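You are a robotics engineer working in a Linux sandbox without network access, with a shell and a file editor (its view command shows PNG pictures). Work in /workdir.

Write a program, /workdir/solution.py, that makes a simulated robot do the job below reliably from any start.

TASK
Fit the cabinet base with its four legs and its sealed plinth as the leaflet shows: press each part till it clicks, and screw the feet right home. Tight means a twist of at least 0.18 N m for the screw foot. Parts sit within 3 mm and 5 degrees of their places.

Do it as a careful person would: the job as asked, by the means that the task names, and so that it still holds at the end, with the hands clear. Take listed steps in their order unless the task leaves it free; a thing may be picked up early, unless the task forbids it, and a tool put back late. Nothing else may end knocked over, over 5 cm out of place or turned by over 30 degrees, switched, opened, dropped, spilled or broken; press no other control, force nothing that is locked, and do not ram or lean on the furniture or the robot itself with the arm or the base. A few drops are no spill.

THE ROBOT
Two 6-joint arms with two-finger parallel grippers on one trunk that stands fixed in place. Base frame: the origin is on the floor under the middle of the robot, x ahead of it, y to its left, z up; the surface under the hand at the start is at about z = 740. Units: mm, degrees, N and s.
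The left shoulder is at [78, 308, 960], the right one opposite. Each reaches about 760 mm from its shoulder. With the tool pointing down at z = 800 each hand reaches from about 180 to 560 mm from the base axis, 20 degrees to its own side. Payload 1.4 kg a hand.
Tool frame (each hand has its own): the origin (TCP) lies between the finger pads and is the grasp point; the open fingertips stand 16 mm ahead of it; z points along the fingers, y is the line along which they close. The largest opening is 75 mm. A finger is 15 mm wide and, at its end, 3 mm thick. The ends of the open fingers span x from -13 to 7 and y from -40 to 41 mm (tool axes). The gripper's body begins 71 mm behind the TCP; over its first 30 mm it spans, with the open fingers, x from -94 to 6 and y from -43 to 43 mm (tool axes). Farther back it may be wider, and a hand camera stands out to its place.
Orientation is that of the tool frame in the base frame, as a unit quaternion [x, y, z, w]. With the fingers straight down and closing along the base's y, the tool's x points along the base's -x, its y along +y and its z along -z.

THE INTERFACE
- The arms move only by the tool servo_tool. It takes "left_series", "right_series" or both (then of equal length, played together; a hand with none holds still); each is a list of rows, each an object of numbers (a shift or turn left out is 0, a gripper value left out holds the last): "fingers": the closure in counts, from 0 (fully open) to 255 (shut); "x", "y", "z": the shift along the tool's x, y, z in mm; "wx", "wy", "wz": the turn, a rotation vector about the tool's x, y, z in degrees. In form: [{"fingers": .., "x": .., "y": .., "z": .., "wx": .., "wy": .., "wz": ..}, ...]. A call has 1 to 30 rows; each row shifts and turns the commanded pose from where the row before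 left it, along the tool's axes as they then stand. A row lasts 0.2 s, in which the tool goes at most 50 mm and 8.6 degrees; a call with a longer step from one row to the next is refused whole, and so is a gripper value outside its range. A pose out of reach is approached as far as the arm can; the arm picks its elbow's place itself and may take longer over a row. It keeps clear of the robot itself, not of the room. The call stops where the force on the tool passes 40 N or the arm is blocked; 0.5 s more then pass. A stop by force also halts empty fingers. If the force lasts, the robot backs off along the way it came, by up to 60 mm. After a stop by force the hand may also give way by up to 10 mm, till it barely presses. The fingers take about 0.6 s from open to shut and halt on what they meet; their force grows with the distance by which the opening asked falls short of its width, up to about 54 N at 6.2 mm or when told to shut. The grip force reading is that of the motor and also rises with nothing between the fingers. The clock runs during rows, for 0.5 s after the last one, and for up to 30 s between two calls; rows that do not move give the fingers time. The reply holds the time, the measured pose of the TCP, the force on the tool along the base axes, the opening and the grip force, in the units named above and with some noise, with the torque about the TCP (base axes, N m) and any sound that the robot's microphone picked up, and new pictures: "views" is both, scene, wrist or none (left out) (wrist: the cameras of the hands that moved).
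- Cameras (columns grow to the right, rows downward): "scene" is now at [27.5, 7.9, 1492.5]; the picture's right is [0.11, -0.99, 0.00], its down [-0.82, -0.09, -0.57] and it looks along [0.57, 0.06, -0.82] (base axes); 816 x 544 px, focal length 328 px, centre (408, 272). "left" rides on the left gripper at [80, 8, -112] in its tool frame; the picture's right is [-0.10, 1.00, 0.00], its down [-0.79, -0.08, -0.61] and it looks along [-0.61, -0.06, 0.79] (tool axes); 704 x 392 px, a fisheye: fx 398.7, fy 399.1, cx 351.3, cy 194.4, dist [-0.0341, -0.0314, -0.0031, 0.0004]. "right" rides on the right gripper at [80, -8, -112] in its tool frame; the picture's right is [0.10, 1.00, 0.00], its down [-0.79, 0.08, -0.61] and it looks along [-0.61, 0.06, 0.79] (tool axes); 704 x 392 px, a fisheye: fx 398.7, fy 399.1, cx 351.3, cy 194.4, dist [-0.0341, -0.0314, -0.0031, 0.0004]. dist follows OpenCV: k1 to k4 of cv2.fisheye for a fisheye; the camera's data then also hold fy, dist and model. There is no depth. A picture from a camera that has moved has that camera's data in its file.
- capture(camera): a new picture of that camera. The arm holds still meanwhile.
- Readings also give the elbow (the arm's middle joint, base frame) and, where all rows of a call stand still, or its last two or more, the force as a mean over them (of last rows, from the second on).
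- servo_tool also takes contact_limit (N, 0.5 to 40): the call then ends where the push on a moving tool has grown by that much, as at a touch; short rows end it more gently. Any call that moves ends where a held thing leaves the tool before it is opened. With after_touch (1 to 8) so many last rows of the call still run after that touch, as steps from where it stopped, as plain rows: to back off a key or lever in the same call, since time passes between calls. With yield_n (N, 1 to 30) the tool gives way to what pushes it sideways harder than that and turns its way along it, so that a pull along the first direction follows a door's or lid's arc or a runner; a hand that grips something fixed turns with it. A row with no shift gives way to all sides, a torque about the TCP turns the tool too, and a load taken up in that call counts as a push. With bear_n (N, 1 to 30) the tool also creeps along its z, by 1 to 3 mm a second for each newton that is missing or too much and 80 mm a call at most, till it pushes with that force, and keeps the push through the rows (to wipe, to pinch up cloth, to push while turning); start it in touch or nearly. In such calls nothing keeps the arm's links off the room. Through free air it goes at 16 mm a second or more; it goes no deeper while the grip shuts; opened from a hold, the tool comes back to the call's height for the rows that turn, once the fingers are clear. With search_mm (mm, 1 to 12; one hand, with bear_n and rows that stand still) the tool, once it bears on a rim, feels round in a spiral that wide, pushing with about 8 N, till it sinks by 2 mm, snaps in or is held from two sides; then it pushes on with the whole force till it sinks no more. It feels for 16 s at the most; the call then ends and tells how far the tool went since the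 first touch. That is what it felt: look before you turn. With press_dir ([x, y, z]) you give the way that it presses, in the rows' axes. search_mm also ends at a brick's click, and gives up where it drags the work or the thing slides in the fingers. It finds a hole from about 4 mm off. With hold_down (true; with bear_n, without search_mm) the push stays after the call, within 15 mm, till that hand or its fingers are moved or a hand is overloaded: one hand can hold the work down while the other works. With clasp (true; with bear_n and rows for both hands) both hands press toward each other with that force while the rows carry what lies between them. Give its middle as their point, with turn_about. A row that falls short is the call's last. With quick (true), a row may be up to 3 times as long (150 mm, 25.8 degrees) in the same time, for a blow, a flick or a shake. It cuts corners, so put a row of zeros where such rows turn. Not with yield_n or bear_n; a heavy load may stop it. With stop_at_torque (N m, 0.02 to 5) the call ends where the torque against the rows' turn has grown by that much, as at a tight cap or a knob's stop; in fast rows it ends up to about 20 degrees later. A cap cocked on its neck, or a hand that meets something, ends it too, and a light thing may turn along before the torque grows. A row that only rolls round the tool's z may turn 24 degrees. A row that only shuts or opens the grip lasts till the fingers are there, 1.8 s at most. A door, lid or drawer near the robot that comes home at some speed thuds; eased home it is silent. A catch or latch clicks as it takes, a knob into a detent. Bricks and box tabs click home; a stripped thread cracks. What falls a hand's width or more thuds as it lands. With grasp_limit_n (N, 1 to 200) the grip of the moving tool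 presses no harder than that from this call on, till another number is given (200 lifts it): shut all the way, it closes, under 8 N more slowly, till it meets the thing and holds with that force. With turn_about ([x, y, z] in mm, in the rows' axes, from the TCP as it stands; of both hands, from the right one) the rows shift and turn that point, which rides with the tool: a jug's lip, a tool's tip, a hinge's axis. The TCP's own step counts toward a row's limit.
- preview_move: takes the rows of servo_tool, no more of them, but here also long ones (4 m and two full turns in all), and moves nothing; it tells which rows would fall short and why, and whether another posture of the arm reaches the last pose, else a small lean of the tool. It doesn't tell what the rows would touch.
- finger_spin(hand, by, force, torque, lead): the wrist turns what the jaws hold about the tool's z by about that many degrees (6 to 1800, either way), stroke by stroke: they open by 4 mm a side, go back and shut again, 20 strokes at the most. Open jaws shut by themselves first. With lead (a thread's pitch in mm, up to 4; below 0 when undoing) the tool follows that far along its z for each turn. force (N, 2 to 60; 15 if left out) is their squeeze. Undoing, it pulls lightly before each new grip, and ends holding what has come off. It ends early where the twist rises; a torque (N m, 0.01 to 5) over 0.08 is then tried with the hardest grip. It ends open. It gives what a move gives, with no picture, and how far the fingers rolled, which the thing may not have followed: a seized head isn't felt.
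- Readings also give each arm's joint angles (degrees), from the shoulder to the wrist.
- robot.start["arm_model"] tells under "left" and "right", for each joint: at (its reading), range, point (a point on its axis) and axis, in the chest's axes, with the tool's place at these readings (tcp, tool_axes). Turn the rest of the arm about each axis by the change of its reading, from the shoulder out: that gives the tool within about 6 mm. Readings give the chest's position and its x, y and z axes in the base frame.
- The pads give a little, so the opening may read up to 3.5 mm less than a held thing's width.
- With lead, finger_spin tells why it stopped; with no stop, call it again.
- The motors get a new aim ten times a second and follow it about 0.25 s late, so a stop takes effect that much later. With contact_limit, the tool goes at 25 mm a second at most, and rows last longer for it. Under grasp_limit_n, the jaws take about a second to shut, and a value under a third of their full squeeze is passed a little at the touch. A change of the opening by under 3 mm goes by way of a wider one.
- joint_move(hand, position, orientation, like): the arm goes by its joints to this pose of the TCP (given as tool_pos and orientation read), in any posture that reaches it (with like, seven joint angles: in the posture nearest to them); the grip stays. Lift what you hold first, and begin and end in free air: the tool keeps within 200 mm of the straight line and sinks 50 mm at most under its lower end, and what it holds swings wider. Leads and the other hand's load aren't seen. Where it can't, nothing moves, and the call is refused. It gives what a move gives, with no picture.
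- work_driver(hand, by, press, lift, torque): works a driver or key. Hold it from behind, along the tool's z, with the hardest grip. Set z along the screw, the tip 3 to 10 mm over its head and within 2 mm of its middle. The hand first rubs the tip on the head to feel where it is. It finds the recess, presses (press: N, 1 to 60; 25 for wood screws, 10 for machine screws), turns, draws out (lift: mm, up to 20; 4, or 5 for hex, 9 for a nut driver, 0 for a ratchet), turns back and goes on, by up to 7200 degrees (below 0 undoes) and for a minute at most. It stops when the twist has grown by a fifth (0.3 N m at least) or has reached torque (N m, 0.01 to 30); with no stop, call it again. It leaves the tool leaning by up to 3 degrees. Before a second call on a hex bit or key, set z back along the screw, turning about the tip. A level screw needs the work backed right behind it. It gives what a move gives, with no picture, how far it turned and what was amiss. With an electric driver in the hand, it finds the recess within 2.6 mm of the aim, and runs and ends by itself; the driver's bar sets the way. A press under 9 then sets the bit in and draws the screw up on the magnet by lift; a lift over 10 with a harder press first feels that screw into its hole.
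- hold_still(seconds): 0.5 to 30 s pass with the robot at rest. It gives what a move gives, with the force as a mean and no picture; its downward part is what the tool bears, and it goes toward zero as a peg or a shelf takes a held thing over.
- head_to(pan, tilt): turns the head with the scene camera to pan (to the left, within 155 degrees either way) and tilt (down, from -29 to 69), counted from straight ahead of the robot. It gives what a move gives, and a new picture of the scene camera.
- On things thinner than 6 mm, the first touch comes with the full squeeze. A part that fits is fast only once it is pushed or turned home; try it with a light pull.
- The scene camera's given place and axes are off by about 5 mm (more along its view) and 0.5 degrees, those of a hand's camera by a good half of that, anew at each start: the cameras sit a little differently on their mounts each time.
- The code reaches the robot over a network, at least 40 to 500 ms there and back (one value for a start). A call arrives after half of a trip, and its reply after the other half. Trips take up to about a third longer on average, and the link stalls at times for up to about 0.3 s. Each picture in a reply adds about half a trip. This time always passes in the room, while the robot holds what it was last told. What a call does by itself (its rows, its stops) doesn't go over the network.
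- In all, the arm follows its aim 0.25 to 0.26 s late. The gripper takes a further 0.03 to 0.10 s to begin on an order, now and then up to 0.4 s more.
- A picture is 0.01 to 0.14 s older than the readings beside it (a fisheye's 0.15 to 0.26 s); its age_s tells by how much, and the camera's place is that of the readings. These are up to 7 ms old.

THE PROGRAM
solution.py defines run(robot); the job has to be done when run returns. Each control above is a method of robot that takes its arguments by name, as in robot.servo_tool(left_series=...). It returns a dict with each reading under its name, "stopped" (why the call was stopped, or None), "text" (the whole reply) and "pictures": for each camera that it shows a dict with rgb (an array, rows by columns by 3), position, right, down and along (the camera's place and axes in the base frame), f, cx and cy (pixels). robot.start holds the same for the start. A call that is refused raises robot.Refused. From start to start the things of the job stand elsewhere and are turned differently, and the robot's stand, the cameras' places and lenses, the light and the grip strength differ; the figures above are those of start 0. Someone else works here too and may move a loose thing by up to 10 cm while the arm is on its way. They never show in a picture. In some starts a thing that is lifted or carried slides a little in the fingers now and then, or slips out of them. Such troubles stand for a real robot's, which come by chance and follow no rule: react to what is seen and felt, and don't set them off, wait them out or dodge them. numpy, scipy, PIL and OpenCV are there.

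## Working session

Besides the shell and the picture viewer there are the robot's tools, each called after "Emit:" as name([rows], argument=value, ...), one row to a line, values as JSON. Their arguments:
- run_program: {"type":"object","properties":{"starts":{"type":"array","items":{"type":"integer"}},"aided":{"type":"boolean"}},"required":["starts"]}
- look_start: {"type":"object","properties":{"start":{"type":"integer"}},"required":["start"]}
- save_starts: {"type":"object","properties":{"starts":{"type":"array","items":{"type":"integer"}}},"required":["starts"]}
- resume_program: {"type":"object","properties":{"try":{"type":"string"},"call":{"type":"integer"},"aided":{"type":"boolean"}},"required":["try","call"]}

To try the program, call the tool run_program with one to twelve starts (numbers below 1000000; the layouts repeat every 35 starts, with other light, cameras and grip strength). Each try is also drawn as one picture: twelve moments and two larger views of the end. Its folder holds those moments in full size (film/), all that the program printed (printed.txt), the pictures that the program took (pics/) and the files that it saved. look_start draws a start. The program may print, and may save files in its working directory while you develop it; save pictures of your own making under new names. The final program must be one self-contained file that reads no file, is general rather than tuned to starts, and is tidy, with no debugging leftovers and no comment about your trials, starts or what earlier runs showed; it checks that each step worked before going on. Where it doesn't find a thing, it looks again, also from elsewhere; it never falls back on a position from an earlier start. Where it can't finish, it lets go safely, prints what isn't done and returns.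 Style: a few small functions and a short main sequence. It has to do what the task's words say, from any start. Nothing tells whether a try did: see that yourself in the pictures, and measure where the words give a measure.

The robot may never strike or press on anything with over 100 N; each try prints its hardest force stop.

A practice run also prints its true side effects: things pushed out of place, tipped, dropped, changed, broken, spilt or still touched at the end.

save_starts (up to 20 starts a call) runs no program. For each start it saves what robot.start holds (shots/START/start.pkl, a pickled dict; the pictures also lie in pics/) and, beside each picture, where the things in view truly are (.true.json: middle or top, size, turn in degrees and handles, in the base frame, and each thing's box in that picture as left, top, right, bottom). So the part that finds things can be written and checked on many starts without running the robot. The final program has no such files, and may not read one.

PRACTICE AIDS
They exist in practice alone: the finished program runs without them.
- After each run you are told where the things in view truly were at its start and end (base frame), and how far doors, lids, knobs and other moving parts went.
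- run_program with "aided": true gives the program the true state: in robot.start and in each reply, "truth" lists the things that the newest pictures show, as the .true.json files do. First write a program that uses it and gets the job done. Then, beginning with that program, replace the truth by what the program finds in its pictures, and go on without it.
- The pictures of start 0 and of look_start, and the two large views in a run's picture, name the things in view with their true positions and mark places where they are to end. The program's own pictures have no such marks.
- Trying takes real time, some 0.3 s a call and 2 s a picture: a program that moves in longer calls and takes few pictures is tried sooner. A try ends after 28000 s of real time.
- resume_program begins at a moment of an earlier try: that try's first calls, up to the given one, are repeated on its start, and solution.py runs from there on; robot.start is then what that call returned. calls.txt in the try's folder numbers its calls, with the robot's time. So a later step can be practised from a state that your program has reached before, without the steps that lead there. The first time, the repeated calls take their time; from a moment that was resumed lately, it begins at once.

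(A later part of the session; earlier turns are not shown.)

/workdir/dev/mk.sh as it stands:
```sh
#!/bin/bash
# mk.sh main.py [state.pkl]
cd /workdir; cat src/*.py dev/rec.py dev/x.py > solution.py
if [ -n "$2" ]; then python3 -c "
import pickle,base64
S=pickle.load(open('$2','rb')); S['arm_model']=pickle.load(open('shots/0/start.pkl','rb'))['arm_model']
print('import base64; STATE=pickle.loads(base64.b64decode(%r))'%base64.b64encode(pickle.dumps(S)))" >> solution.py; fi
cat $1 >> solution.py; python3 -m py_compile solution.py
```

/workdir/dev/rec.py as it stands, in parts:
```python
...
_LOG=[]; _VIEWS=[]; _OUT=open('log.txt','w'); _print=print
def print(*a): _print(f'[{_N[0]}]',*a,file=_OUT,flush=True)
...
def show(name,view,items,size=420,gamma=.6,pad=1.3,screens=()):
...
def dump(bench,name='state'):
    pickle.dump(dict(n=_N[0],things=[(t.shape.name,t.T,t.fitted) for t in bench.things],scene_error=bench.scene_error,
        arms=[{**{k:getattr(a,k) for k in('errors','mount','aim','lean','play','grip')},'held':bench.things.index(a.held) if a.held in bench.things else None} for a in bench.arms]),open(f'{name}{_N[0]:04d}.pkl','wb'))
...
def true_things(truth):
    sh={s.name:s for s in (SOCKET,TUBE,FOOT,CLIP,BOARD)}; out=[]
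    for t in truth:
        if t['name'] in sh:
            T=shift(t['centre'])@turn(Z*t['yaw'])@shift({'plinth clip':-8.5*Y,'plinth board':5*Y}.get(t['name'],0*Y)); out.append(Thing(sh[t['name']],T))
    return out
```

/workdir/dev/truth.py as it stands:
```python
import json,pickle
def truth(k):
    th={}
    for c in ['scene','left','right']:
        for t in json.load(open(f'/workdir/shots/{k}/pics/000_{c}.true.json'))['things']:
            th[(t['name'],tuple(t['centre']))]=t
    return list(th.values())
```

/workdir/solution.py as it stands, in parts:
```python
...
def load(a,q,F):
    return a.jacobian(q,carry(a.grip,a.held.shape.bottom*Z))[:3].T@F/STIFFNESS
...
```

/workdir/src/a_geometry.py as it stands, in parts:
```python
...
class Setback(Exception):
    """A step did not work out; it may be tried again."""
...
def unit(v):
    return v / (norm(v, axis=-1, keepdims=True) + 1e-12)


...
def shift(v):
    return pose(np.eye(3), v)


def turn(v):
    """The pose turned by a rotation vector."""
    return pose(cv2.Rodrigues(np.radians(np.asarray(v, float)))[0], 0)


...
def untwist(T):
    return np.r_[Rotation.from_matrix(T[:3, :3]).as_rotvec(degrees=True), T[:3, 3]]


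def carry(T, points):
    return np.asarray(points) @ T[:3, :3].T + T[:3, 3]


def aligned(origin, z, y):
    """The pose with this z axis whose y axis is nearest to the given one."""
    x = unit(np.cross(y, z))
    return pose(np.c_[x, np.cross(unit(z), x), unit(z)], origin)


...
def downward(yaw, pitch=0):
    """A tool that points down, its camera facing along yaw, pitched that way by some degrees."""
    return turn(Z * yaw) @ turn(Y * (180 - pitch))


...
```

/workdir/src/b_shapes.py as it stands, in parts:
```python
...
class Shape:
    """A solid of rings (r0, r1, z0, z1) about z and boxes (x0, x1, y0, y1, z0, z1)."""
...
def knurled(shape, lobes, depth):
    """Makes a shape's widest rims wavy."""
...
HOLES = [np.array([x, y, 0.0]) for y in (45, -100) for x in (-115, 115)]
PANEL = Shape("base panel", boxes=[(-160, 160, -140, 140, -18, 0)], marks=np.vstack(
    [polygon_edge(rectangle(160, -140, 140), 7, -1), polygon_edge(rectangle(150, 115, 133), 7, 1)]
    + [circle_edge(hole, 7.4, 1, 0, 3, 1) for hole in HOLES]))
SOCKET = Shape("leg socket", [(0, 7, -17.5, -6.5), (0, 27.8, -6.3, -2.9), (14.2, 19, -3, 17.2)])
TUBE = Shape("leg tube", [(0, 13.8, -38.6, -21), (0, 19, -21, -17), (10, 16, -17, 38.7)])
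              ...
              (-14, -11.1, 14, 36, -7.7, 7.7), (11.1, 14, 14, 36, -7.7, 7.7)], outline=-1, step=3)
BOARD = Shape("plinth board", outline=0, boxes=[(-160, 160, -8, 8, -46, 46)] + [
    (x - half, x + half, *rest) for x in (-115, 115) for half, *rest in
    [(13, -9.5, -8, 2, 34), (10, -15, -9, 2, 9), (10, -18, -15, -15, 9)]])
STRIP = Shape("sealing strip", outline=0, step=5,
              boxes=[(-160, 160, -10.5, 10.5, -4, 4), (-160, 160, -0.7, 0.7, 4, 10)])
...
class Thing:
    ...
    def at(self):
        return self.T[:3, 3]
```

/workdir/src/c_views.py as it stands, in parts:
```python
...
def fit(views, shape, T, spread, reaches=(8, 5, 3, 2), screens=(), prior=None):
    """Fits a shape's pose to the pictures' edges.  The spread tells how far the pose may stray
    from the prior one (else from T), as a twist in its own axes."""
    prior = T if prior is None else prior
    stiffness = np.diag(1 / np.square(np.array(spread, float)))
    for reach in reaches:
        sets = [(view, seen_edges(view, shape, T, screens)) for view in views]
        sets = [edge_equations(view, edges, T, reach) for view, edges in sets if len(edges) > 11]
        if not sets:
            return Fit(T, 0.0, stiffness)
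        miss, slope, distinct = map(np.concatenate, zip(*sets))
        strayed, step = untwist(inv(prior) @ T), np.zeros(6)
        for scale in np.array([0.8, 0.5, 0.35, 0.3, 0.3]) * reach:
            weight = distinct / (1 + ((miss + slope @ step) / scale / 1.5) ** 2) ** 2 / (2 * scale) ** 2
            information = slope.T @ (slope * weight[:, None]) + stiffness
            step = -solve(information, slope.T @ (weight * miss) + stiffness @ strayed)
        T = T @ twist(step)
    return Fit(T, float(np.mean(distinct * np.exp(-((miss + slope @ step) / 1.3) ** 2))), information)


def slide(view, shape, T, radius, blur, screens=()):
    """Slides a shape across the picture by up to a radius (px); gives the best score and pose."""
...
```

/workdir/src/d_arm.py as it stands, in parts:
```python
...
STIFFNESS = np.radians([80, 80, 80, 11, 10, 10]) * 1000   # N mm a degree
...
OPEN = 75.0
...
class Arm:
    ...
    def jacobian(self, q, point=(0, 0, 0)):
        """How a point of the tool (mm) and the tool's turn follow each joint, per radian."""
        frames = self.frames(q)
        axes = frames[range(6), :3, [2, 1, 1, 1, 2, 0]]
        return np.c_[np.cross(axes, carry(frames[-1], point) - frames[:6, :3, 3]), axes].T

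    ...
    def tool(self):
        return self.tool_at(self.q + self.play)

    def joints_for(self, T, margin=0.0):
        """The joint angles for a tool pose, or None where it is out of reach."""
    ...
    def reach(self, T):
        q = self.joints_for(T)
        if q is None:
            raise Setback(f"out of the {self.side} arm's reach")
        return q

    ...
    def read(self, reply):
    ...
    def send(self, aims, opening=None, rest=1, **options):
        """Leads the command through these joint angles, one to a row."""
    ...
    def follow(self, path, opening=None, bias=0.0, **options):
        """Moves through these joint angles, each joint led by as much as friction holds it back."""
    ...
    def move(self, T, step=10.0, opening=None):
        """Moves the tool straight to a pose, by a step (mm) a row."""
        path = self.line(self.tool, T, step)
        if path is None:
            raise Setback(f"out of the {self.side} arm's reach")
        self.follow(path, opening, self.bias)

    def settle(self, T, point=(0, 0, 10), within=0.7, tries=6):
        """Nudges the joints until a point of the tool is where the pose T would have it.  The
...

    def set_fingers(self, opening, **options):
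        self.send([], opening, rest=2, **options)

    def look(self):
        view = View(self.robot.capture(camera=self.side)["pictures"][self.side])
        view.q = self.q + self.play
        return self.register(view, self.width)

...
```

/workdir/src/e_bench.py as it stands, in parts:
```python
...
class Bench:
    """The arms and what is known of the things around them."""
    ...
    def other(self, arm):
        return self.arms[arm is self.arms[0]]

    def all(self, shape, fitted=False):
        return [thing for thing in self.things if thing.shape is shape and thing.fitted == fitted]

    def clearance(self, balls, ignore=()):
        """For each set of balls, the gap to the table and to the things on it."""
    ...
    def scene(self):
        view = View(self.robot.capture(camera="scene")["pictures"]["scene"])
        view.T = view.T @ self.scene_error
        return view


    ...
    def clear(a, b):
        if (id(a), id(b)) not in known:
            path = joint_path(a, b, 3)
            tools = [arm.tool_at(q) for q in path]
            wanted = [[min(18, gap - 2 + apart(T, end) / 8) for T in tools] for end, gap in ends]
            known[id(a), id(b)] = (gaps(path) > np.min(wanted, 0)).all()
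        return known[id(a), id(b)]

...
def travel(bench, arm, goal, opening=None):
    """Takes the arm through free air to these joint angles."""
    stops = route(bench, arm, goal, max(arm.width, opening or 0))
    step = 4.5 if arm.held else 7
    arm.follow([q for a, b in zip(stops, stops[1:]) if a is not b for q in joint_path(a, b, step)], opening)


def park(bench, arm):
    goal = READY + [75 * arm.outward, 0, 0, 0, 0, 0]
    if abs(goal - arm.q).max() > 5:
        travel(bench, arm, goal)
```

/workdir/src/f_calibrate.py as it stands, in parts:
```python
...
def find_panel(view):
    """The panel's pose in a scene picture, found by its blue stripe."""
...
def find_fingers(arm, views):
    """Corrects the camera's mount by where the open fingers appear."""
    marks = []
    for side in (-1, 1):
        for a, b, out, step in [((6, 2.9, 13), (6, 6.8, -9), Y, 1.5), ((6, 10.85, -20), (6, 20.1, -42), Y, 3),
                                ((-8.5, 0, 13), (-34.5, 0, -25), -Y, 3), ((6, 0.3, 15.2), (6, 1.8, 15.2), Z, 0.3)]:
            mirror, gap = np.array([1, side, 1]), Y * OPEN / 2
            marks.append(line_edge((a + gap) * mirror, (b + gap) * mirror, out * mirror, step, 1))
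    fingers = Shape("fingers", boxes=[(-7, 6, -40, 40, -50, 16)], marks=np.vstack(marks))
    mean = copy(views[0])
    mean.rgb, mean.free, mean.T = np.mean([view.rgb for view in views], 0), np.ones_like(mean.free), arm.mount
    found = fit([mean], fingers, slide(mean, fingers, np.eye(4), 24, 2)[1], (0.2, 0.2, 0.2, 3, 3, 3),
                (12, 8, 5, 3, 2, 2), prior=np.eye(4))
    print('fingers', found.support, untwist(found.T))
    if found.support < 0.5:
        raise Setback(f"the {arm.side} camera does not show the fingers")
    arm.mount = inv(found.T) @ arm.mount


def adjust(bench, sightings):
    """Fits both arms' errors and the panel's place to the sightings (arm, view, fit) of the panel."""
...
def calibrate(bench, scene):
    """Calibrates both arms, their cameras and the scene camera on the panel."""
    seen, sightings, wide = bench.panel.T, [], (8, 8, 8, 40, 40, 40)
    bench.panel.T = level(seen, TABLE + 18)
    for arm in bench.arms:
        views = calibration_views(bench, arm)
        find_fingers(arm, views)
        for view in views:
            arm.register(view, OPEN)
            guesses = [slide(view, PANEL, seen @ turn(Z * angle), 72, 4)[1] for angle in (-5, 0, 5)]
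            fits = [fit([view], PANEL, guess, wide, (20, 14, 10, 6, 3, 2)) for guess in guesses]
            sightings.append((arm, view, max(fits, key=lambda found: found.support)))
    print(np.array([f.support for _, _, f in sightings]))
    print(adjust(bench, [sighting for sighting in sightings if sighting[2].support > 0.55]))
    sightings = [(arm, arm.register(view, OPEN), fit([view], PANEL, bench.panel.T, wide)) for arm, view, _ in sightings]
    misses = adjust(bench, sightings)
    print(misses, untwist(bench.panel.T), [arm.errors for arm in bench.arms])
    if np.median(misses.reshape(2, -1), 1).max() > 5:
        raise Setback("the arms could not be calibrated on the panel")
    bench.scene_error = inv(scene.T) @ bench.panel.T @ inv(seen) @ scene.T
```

```bash
cd /workdir && python3 - <<'E'
import re
s=open('src/b_shapes.py').read()
a=s.index('SOCKET = Shape'); b=s.index('BOARD = Shape')
s=s[:a]+'''SOCKET = Shape("leg socket", [(0, 7, -17.5, -6.5), (0, 28.1, -6.5, -4.4), (14.2, 19.1, -4.5, 16.6)])
TUBE = Shape("leg tube", [(0, 13.8, -39, -21), (0, 18.9, -21, -16.5), (10, 15.85, -16.5, 38.6)])
FOOT = knurled(Shape("screw foot", [(0, 9, -19, 4.7), (0, 25.5, 4.7, 19)], step=2, rounding=1), 16, 0.5)
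CLIP = Shape("plinth clip", [(16.2, 19.75, -8, 8)],
             [(-14.1, 14.1, 17, 29.4, -8, 8), (-14.1, 14.1, 33.9, 37.2, -8, 8),
              (-14.1, -10.85, 14, 36, -8, 8), (10.85, 14.1, 14, 36, -8, 8)], outline=0, step=2.5, rounding=0.35)
'''+s[b:]
open('src/b_shapes.py','w').write(s)
s=open('src/c_views.py').read()
s=s.replace('''    from the prior one (else from T), as a twist in its own axes."""
    prior = T if prior is None else prior
    stiffness = np.diag(1 / np.square(np.array(spread, float)))
''','''    from the prior one (else from T): turns about, and shifts along, the outer axes."""
    prior = T if prior is None else prior
    axes = np.kron(np.eye(2), prior[:3, :3].T) * spread
    stiffness = inv(axes @ axes.T + np.diag([0, 0, 50 * bool(shape.rings), 0, 0, 0]))
''')
open('src/c_views.py','w').write(s)
s=open('src/f_calibrate.py').read()
s=s.replace("    print('fingers', found.support, untwist(found.T))\n","")
s=s.replace("    print(np.array([f.support for _, _, f in sightings]))\n","")
s=s.replace("print(adjust(bench, [sighting for sighting in sightings if sighting[2].support > 0.55]))","adjust(bench, [sighting for sighting in sightings if sighting[2].support > 0.55])")
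s=s.replace("    print(misses, untwist(bench.panel.T), [arm.errors for arm in bench.arms])\n","    print('calib', misses, untwist(bench.panel.T))  #DBG\n")
open('src/f_calibrate.py','w').write(s)
E
cat > src/h_grasp.py <<'E'
# ---------------------------------------------------------------- picking things up

PINCH = np.array([0, 0, 9.0])    # the point of the tool that is laid on the gripped thing


@dataclass(eq=False)
class Grip:
    T: np.ndarray   # the tool's pose in the thing's frame
    width: float
    cost: float

    @property
    def opening(self):
        return min(OPEN, self.width + 20)


def grips_at(point, width, pitches, yaws=(0,), cost=0):
    return [Grip(shift(point) @ downward(yaw, pitch) @ shift(-PINCH), width, cost + abs(pitch) / 2)
            for yaw, pitch in product(yaws, pitches)]


STEEP = range(-30, 61, 15)
GRIPS = {SOCKET: grips_at(8.5 * Z, 38, range(-40, 71, 10)) + grips_at(-5.5 * Z, 56, range(60, 301, 10)),
         TUBE: grips_at(24 * Z, 32, range(-135, 136, 15)),
         FOOT: grips_at(11.5 * Z, 51, range(-180, 180, 15)),
         CLIP: grips_at(2.5 * Z, 39.5, STEEP, (70, 90, 110, 250, 270, 290))
         + grips_at((0, 8.7, 2.5), 57, STEEP, (0, 180), 10),
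         BOARD: grips_at(28 * Z, 16, STEEP, (0, 180)),
         STRIP: grips_at(2 * Z, 21, STEEP)}
SPINS = [turn(Z * angle) for angle in range(0, 360, 15)]
SYMMETRIES = {SOCKET: SPINS, TUBE: SPINS, FOOT: SPINS, CLIP: [np.eye(4), turn(Y * 180)],
              BOARD: [np.eye(4)], STRIP: [np.eye(4), turn(Z * 180)]}


def above(T, height):
    """A tool pose raised in the plane between its fingers."""
    return shift(height * unit(Z - T[:3, 1] * T[2, 1])) @ T


def awkwardness(bench, arm, T, opening, ignore, rise):
    """A cost for working at a tool pose, coming from some way above it (infinite: impossible)."""
    if T[2, 2] > -0.3 or abs(T[2, 1]) > 0.6 or arm.joints_for(T, 4) is None:
        return np.inf
    postures = [arm.joints_for(above(T, up), 4) for up in (0, rise / 2, rise)]
    if any(q is None for q in postures):
        return np.inf
    balls = np.array([arm.balls(q, opening) for q in postures])
    tips = norm(balls[0, :, :3] - T[:3, 3], axis=1) < 55
    gap = min(bench.clearance(balls[:, tips], ignore).min() + 4, bench.clearance(balls[:, ~tips], ignore).min())
    room = np.min([np.array(postures) - arm.limits[0], arm.limits[1] - postures])
    stretch = max(0, -30 - min(q[2] for q in postures))
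    return np.inf if gap < 4 else 100 / min(gap, 15) + 100 / room + stretch + abs(postures[0][4:]).sum() / 15


def ways_to_hold(bench, thing, T, rise=50, holds=None):
    """For each (arm, grip) that can take or leave a thing at a pose: the least cost, and that one
    of the thing's equivalent poses which has it."""
    ways = {}
    for arm, grip in holds or product(bench.arms, GRIPS[thing.shape]):
        for same in (T @ symmetry for symmetry in SYMMETRIES[thing.shape]):
            cost = awkwardness(bench, arm, same @ grip.T, grip.opening, [thing], rise) + grip.cost / 2
            if cost < ways.get((arm, grip), [np.inf])[0]:
                ways[arm, grip] = cost, same
    return ways


def best_fit(fits):
    return max(fits, key=lambda found: found.support)


def check_grip(arm, view, roughly=False):
    """Sees how the held thing sits in the fingers."""
    shape, near = arm.held.shape, copy(view)
    near.T = inv(view.tool) @ view.T
    guesses = [arm.grip @ turn(Z * angle) for angle in ((-7.5, 0, 7.5) if shape in (FOOT, CLIP) else (0,))]
    guesses += [slide(near, shape, guess, 40, 2)[1] for guess in guesses]
    found = best_fit(fit([near], shape, guess, (1, 5, 1, 4, 0.4, 4), (12, 8, 5, 3, 2, 2), prior=arm.grip)
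                     for guess in guesses)
    show('h', near, [(shape, found.T)]); print('  inhand', round(found.support, 2), untwist(inv(arm.grip) @ found.T), arm.width)  #DBG
    arm.grip = found.T


def pick_up(bench, arm, thing, grip):
    travel(bench, arm, arm.reach(above(thing.T @ grip.T, 50)), OPEN)
    view = arm.look()
    found = best_fit(fit([view], thing.shape, slide(view, thing.shape, thing.T @ turn(Z * angle), 30, 1.5)[1],
                         (2, 2, 3, 9, 9, 2), prior=thing.T) for angle in (-7.5, 0, 7.5))
    show('p', view, [(thing.shape, found.T)]); print('pick', thing.shape.name, arm.side, thing.at, round(found.support, 2), untwist(inv(thing.T) @ found.T))  #DBG
    thing.T = aligned(found.T[:3, 3], found.T[:3, 2], thing.T[:3, 1]) if SYMMETRIES[thing.shape] is SPINS else found.T
    arm.move(thing.T @ grip.T, 8, grip.opening)
    arm.settle(thing.T @ grip.T, within=1.2, tries=3)
    arm.set_fingers(0)
    arm.send([], rest=2)
    if abs(arm.width + 1 - grip.width) > 4:
        raise Setback(f"the fingers missed the {thing.shape.name}")
    arm.held, arm.grip = thing, inv(grip.T)
    arm.move(above(arm.tool, 45), 8)
    check_grip(arm, arm.look())


def let_go(arm, rise=50):
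    """Eases off, opens the fingers and lifts them clear."""
    arm.relax()
    arm.held.T, arm.held = arm.tool @ arm.grip, None
    arm.set_fingers(arm.width + 20)
    arm.move(above(arm.tool, rise))


E
cat > src/i_insert.py <<'E'
# ---------------------------------------------------------------- fitting the parts

# For each part: its height above the panel when it is home, and how far it goes in.
SEATS = {SOCKET: (6.5, 11), TUBE: (45, 23.5), CLIP: (36.5, 55.5), FOOT: (80, 23), BOARD: (46, 13), STRIP: (94, 6)}
PROBES = [np.zeros(3)] + [carry(turn(Z * 137.5 * k), 1.1 * np.sqrt(k) * X) for k in range(1, 12)]


def offset(arm, seat):
    """How far the held thing's lower end is from its place in the seat."""
    tip = arm.held.shape.bottom * Z
    return carry(arm.tool @ arm.grip, tip) - carry(seat, tip)


def dip(arm, T):
    """Lifts the held thing above a pose and lowers it gently to a little below it.  Each joint
    comes from the same side every time, so that the thing lands alike."""
    heights = np.array([11, 11, 8.5, 6, 4, 2, 0, -2, -4, -6, -8])
    path = np.array([arm.reach(shift(height * Z) @ T @ inv(arm.grip)) for height in heights])
    arm.follow(path + np.outer(np.maximum(heights - 3, 0) / 20, np.sign(path[0] - path[-1]) * [1, 0, 0, 1, 1, 1]))


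def push(arm, seat, force, step=3):
    """Bears down on the held thing with a force, following it down by a step."""
    height = max(offset(arm, seat)[2] - step, 0)
    q = arm.reach(shift(height * Z) @ seat @ inv(arm.grip))
    arm.send([q + arm.load(q, -force * Z, carry(arm.grip, arm.held.shape.bottom * Z))] * 2)
    state(arm, seat, f'push {force}')  #DBG


def hover(bench, arm, seat):
    """Brings the held thing above its seat and gives the seat as the hand's camera sees it."""
    thing, rise = arm.held, SEATS[arm.held.shape][1] + 25
    hold = arm, Grip(inv(arm.grip), arm.width, 0)
    ways = ways_to_hold(bench, thing, seat, rise, [hold])
    if not ways:
        raise Setback(f"the {thing.shape.name} sits badly in the fingers")
    seat = ways[hold][1]
    travel(bench, arm, arm.reach(shift(rise * Z) @ seat @ inv(arm.grip)))
    view = arm.look()
    check_grip(arm, view)
    screens = [Thing(thing.shape, view.tool @ arm.grip)] + [other for other in bench.things if other.fitted]
    found = fit([view], PANEL, bench.panel.T, (0.3, 0.3, 0.5, 3, 3, 1), screens=screens)
    show('t', view, [(PANEL, found.T)] + [(x.shape, found.T @ inv(bench.panel.T) @ x.T) for x in screens[1:] if norm(x.at[:2] - seat[:2, 3]) < 20] + [(thing.shape, view.tool @ arm.grip)]); print('  panel', round(found.support, 2), untwist(inv(bench.panel.T) @ found.T), arm.q)  #DBG
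    return found.T @ inv(bench.panel.T) @ seat


def enter(arm, seat):
    """Dips the held thing on the seat's mouth, here and there, until it slips in."""
    depth, correction = SEATS[arm.held.shape][1], np.zeros(3)
    for probe in PROBES:
        for _ in range(3):
            dip(arm, shift(depth * Z + probe + correction) @ seat)
            state(arm, shift(depth * Z) @ seat, f'dip {probe[:2]}')  #DBG
            miss = offset(arm, seat) - probe - depth * Z
            if miss[2] < -5:
                return
            correction[:2] -= miss[:2]
            if norm(miss[:2]) < 0.8:
                break
        arm.look()  #DBG
        for force in (3, 5):
            push(arm, shift(probe) @ seat, force)
        if offset(arm, seat)[2] < depth - 6:
            return
        check_grip(arm, arm.look())
    raise Setback(f"the {arm.held.shape.name} does not go in")


def press_home(arm, seat, clicks):
    if offset(arm, seat)[2] > 12:
        arm.move(shift(5 * Z) @ seat @ inv(arm.grip), 5)
    for force in (3, 6, 9, 12, 16, 20, 24):
        if arm.clicks > clicks:
            break
        push(arm, seat, force)


E
python3 - <<'E'
s=open('/workdir/src/d_arm.py').read()
s=s.replace('''    def set_fingers(''','''    def load(self, q, force, point):
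        """How far the command has to lead for a point of the tool to push with a force."""
        return self.jacobian(q, point)[:3].T @ force / STIFFNESS

    def relax(self):
        self.send(list(np.linspace(self.aim, self.q, 3)))
        self.lean = np.zeros(6)

    def set_fingers(''')
open('/workdir/src/d_arm.py','w').write(s)
E
cat > dev/x.py <<'E'
def tr(shape,near):
    return [(t['centre'],t['yaw'],t['tilt']) for t in TRUTH['t'] or [] if t['name']=={'sealing strip':'plinth seal'}.get(shape.name,shape.name) and norm(np.array(t['centre'])-near)<40],[(t['centre'][:2],t['yaw']) for t in TRUTH['t'] or [] if 'panel' in t['name']]
def state(a,goal,tag=''):
    P=inv(goal)@a.tool@a.grip; o=offset(a,goal); print('   ',tag,o,'own',(o@goal[:3,:3])[:2],'rot',untwist(P)[:3],'F',a.force)
def near(b,shape,x,y): return min(b.all(shape),key=lambda t:norm(t.at[:2]-[x,y]))
def xfetch(b,shape,seat):
    things=b.all(shape); W=ways_to_hold(b,things[0],seat,SEATS[shape][1]+25); c=[]
    for t in things:
        for h,(cost,T) in ways_to_hold(b,t,t.T,holds=list(W)).items(): c.append((cost+W[h][0],t,T,h))
    cost,t,t.T,(a,g)=min(c,key=lambda c:c[0]); print('plan',cost,'pitch',g.cost*2)
    park(b,b.other(a)); pick_up(b,a,t,g); return a,t,g
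def xfit(b,shape,seat):
    a,t,g=xfetch(b,shape,seat); s=hover(b,a,seat); n=a.clicks; enter(a,s); press_home(a,s,n); a.relax(); state(a,s,'relaxed'); a.look(); let_go(a); t.T=seat; t.fitted=True; a.look(); print('  true',tr(shape,seat[:3,3])); a.send([]); dump(b)
def xseat(b,shape,k): return b.panel.T@shift(HOLES[k]+Z*SEATS[shape][0])
E
cat > dev/m3.py <<'E'
def xscrew(b,a,seat,s,g):
    t=a.held; h=offset(a,s)[2]
    ok=[awkwardness(b,a,shift(h*Z)@s@turn(-Z*y)@g.T,70,[t],10)<1e9 for y in range(-240,241,8)]
    lo=hi=30
    while lo>0 and ok[lo-1]: lo-=1
    while hi<60 and ok[hi+1]: hi+=1
    lo,hi=(lo-30)*8,(hi-30)*8; lo=max(lo+16,hi-200); hi-=16; print('range',lo,hi); at=0; total=0
    def rep(tag): state(a,s@turn(-Z*at),tag); a.look(); print('      ',a.width,'lead',a.aim-a.q,_LOG[-2][2][a.side+'_torque'],tr(FOOT,s[:3,3]))
    for k in range(16):
        while at<hi:
            h=offset(a,s)[2]; ys=np.arange(at+6,min(hi,at+84)+6,6)
            path=[a.reach(shift((h-1)*Z)@s@turn(-Z*y)@inv(a.grip)) for y in ys]; total+=ys[-1]-at; at=ys[-1]
            try: a.follow(path,bias=a.load(path[0],-3*Z,PINCH),stop_at_torque=0.3)
            except Setback as e: print(e); rep(f'stop {total}'); a.send([]); dump(b); return
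            rep(f'turn {total}')
        a.relax(); h=offset(a,s)[2]; a.set_fingers(72); a.grip=inv(g.T)
        tt=tr(FOOT,s[:3,3])[0]; h=tt[0][0][2]-838 if tt else h
        a.follow([a.reach(shift(h*Z)@s@turn(-Z*y)@g.T) for y in np.linspace(at,lo,int((at-lo)/8)+2)]); at=lo
        a.settle(shift(h*Z)@s@turn(-Z*at)@g.T,within=1.5,tries=2); dump(b); a.set_fingers(0,grasp_limit_n=20); a.send([],rest=3); rep('grip')
@harness
def run(robot):
    b=Bench(robot)
    for a in b.arms: park(b,a)
    sc=b.scene(); b.panel=Thing(PANEL,find_panel(sc)); b.things+=[b.panel]+true_things([t for t in TRUTH['t'] if t['tilt']<5])
    tp=[t for t in TRUTH['t'] if 'panel' in t['name']][0]; TP=shift(np.array(tp['centre'])+9*Z)@turn(Z*tp['yaw'])
    calibrate(b,sc)
    for t in b.things[2:]: t.T=b.panel.T@inv(TP)@t.T
    for shape in (SOCKET,TUBE,CLIP):
        for k in (0,1): xfit(b,shape,xseat(b,shape,k))
    seat=xseat(b,FOOT,1); a,t,g=xfetch(b,FOOT,seat); s=hover(b,a,seat); a.send([]); dump(b)
    PROBES[3:]=[]
    try: enter(a,s)
    except Setback as e: print(e)
    for f in (3,3,5,5): push(a,s,f)
    a.look(); print(tr(FOOT,s[:3,3]))
    xscrew(b,a,seat,s,g)
E
dev/mk.sh dev/m3.py; cat > dev/t21.py <<'E'
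from truth import truth
import numpy as np
for k in range(35):
    T=truth(k); p=[t for t in T if 'panel' in t['name']][0]
    print(k,p['centre'][:2],p['yaw'],'tilted',[(t['name'][-4:],t['tilt']) for t in T if t['tilt']>4],len(T),set(t['name'] for t in T)-{'leg socket','leg tube','screw foot','plinth clip','plinth board','cabinet base panel'} or '')
E
cd dev; python3 t21.py
```

```text
0 [502.0, -48.0] 11.0 tilted [] 16 
1 [328.0, -54.0] -90.0 tilted [('cket', 16), ('foot', 9), ('cket', 11)] 16 
2 [377.0, -26.0] -85.0 tilted [] 16 
3 [329.0, -52.0] -88.0 tilted [('cket', 10), ('cket', 115), ('cket', 32)] 16 
4 [461.0, -109.0] -95.0 tilted [('cket', 9), ('foot', 52), ('cket', 27)] 16 
5 [426.0, 54.0] -83.0 tilted [('cket', 26)] 16 
6 [477.0, 3.0] -90.0 tilted [] 16 
7 [426.0, -96.0] -90.0 tilted [('foot', 6)] 16 
8 [364.0, -41.0] -87.0 tilted [('cket', 32), ('cket', 27), ('foot', 6)] 16 
9 [420.0, -44.0] -86.0 tilted [('cket', 27), ('cket', 27), ('cket', 32)] 16 
10 [353.0, -39.0] -87.0 tilted [('cket', 27), ('foot', 6), ('cket', 54), ('cket', 16), ('foot', 7)] 16 
11 [320.0, -94.0] -86.0 tilted [('cket', 27)] 16 
12 [395.0, 9.0] -93.0 tilted [('cket', 91)] 16 
13 [504.0, 50.0] -99.0 tilted [('cket', 27), ('cket', 27), ('foot', 7)] 16 
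14 [311.0, -101.0] -94.0 tilted [('cket', 11), ('cket', 27)] 16 
15 [373.0, -37.0] -91.0 tilted [('foot', 7)] 16 
16 [420.0, -64.0] -91.0 tilted [('foot', 5)] 16 
17 [398.0, 10.0] -90.0 tilted [] 16 
18 [321.0, -41.0] -85.0 tilted [('cket', 11)] 16 
19 [389.0, 13.0] -93.0 tilted [('cket', 180)] 16 
20 [412.0, -43.0] -95.0 tilted [('cket', 8)] 16 
21 [397.0, -66.0] -91.0 tilted [('cket', 11)] 16 
22 [380.0, -87.0] -91.0 tilted [('cket', 32), ('tube', 93), ('foot', 7), ('foot', 52)] 16 
23 [422.0, -43.0] 90.0 tilted [('cket', 27), ('foot', 7)] 16 
24 [309.0, -42.0] -94.0 tilted [('cket', 10), ('cket', 10)] 16 
25 [517.0, -25.0] -1.0 tilted [('cket', 27), ('cket', 12), ('foot', 9)] 16 
26 [369.0, -45.0] -90.0 tilted [('cket', 11), ('cket', 32)] 16 
27 [455.0, -50.0] -90.0 tilted [('cket', 31), ('cket', 27), ('cket', 8), ('cket', 27)] 16 
28 [463.0, -6.0] -180.0 tilted [('cket', 27), ('tube', 63), ('cket', 27)] 16 
29 [436.0, 5.0] -93.0 tilted [('cket', 180), ('foot', 7)] 16 
30 [432.0, -265.0] -89.0 tilted [('cket', 27), ('cket', 9), ('cket', 27), ('foot', 6)] 16 
31 [420.0, -10.0] -89.0 tilted [('foot', 7), ('cket', 10), ('foot', 51)] 16 
32 [308.0, -64.0] -88.0 tilted [('cket', 32), ('cket', 15)] 16 
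33 [392.0, -18.0] -90.0 tilted [('cket', 27), ('cket', 27), ('foot', 9)] 16 
34 [385.0, -101.0] -91.0 tilted [('cket', 8), ('tube', 93)] 16 
```

Emit:
run_program(starts=[2,17,6], aided=true)

```text
start 2: the program ran to its end; ended at 400 s after 204 calls; force stops 0; side effects: pl tube3 is still touched; picture: runs/014_start2/film.png
truly, at the start (base frame, mm): cabinet base panel middle [377.0, -26.0, 749.0], turned -85.0 degrees; plinth clip middle [403.0, 235.0, 773.0], turned 79.0 degrees; plinth clip middle [431.0, -253.0, 773.0], turned -102.0 degrees; plinth board middle [335.0, -416.0, 792.0], turned -178.0 degrees; leg socket middle [297.0, 493.0, 757.0], turned -142.0 degrees; leg tube middle [216.0, 233.0, 786.0], turned -91.0 degrees; screw foot middle [377.0, 316.0, 762.0], turned -91.0 degrees; leg socket middle [228.0, -334.0, 771.0], turned -90.0 degrees; leg tube middle [227.0, -249.0, 786.0], turned -90.0 degrees; screw foot middle [256.0, -500.0, 759.0], turned -31.0 degrees; leg socket middle [551.0, 302.0, 757.0], turned -81.0 degrees; leg tube middle [296.0, 232.0, 786.0], turned -91.0 degrees; screw foot middle [547.0, 194.0, 759.0], turned 163.0 degrees; leg socket middle [541.0, -210.0, 757.0], turned 80.0 degrees; leg tube middle [307.0, -249.0, 786.0], turned -90.0 degrees; screw foot middle [468.0, -333.0, 762.0], turned -90.0 degrees
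truly, at the end (base frame, mm): cabinet base panel middle [376.0, -26.0, 749.0], turned -85.0 degrees; plinth clip middle [403.0, 235.0, 773.0], turned 79.0 degrees; plinth clip middle [375.0, -278.0, 773.0], turned -107.0 degrees; plinth board middle [335.0, -416.0, 792.0], turned -178.0 degrees; leg socket middle [411.0, 93.0, 765.0], turned 155.0 degrees; leg tube middle [216.0, 233.0, 786.0], turned -91.0 degrees; screw foot middle [377.0, 316.0, 762.0], turned -91.0 degrees; leg socket middle [431.0, -136.0, 765.0], turned -69.0 degrees; leg tube middle [227.0, -249.0, 786.0], turned -90.0 degrees; screw foot middle [256.0, -500.0, 759.0], turned -31.0 degrees; leg socket middle [551.0, 302.0, 757.0], turned -81.0 degrees; leg tube middle [411.0, 93.0, 803.0], turned -101.0 degrees; screw foot middle [547.0, 194.0, 759.0], turned 163.0 degrees; leg socket middle [541.0, -210.0, 757.0], turned 80.0 degrees; leg tube middle [430.0, -135.0, 820.0], turned -84.0 degrees; screw foot middle [468.0, -333.0, 762.0], turned -90.0 degrees
EXC rue; a.look(); print('  true',tr(shape,seat[:3,3])); a.send([]); dump(b)
                                                               ~~~~~^^^^^
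  File "solution.py", line 1019, in enter
    raise Setback(f"the {arm.held.shape.name} does not go in")
<run_path>.Setback: the leg tube does not go in

start 17: the program ran to its end; ended at 761 s after 422 calls; force stops 0; side effects: pl foot3 is still touched; picture: runs/014_start17/film.png
truly, at the start (base frame, mm): cabinet base panel middle [398.0, 10.0, 749.0], turned -90.0 degrees; plinth clip middle [436.0, 238.0, 773.0], turned -50.0 degrees; plinth clip middle [480.0, -237.0, 773.0], turned 133.0 degrees; plinth board middle [443.0, -449.0, 792.0], turned 164.0 degrees; leg socket middle [401.0, 567.0, 757.0], turned -76.0 degrees; leg tube middle [275.0, 230.0, 786.0], turned -90.0 degrees; screw foot middle [301.0, 439.0, 759.0], turned -93.0 degrees; leg socket middle [260.0, -302.0, 771.0], turned -93.0 degrees; leg tube middle [586.0, -248.0, 779.0], turned -176.0 degrees; screw foot middle [698.0, -228.0, 759.0], turned -17.0 degrees; leg socket middle [566.0, 74.0, 757.0], turned 127.0 degrees; leg tube middle [355.0, 230.0, 786.0], turned -90.0 degrees; screw foot middle [657.0, 371.0, 759.0], turned -176.0 degrees; leg socket middle [340.0, -306.0, 771.0], turned -93.0 degrees; leg tube middle [345.0, -221.0, 786.0], turned -93.0 degrees; screw foot middle [500.0, -315.0, 762.0], turned -93.0 degrees
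truly, at the end (base frame, mm): cabinet base panel middle [396.0, 5.0, 749.0], turned -90.0 degrees; plinth clip middle [450.0, 119.0, 794.0], turned -90.0 degrees; plinth clip middle [450.0, -107.0, 796.0], turned -67.0 degrees; plinth board middle [443.0, -449.0, 792.0], turned 164.0 degrees; leg socket middle [441.0, 120.0, 765.0], turned -150.0 degrees; leg tube middle [441.0, 120.0, 803.0], turned -105.0 degrees; screw foot middle [301.0, 439.0, 759.0], turned -93.0 degrees; leg socket middle [260.0, -302.0, 771.0], turned -93.0 degrees; leg tube middle [586.0, -248.0, 779.0], turned -176.0 degrees; screw foot middle [698.0, -228.0, 759.0], turned -17.0 degrees; leg socket middle [566.0, 74.0, 757.0], turned 127.0 degrees; leg tube middle [355.0, 230.0, 786.0], turned -90.0 degrees; screw foot middle [657.0, 371.0, 759.0], turned -176.0 degrees; leg socket middle [441.0, -110.0, 765.0], turned -61.0 degrees; leg tube middle [443.0, -109.0, 805.0], turned -97.0 degrees; screw foot middle [446.0, -108.0, 851.0], turned -62.0 degrees

start 6: the program ran to its end; ended at 640 s after 355 calls; force stops 0; side effects: pl foot1 is still touched; picture: runs/014_start6/film.png
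truly, at the start (base frame, mm): cabinet base panel middle [477.0, 3.0, 749.0], turned -90.0 degrees; plinth clip middle [498.0, 234.0, 773.0], turned 156.0 degrees; plinth clip middle [438.0, -209.0, 773.0], turned 151.0 degrees; plinth board middle [490.0, -455.0, 792.0], turned -176.0 degrees; leg socket middle [543.0, 379.0, 757.0], turned 103.0 degrees; leg tube middle [297.0, 225.0, 786.0], turned -91.0 degrees; screw foot middle [458.0, 307.0, 762.0], turned -91.0 degrees; leg socket middle [289.0, -293.0, 771.0], turned -92.0 degrees; leg tube middle [292.0, -208.0, 786.0], turned -92.0 degrees; screw foot middle [449.0, -298.0, 762.0], turned -92.0 degrees; leg socket middle [613.0, 246.0, 757.0], turned 149.0 degrees; leg tube middle [377.0, 223.0, 786.0], turned -91.0 degrees; screw foot middle [359.0, 397.0, 759.0], turned -89.0 degrees; leg socket middle [369.0, -295.0, 771.0], turned -92.0 degrees; leg tube middle [372.0, -210.0, 786.0], turned -92.0 degrees; screw foot middle [657.0, -272.0, 759.0], turned -105.0 degrees
truly, at the end (base frame, mm): cabinet base panel middle [477.0, 2.0, 749.0], turned -90.0 degrees; plinth clip middle [531.0, 117.0, 794.0], turned -86.0 degrees; plinth clip middle [529.0, -114.0, 794.0], turned -90.0 degrees; plinth board middle [490.0, -455.0, 792.0], turned -176.0 degrees; leg socket middle [522.0, 116.0, 765.0], turned 60.0 degrees; leg tube middle [297.0, 225.0, 786.0], turned -91.0 degrees; screw foot middle [458.0, 307.0, 762.0], turned -91.0 degrees; leg socket middle [290.0, -293.0, 771.0], turned -92.0 degrees; leg tube middle [522.0, 116.0, 803.0], turned -59.0 degrees; screw foot middle [521.0, -114.0, 840.0], turned -137.0 degrees; leg socket middle [613.0, 246.0, 757.0], turned 149.0 degrees; leg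 tube middle [377.0, 223.0, 786.0], turned -91.0 degrees; screw foot middle [359.0, 397.0, 759.0], turned -89.0 degrees; leg socket middle [521.0, -114.0, 765.0], turned -61.0 degrees; leg tube middle [521.0, -114.0, 803.0], turned -75.0 degrees; screw foot middle [657.0, -272.0, 759.0], turned -105.0 degrees
```

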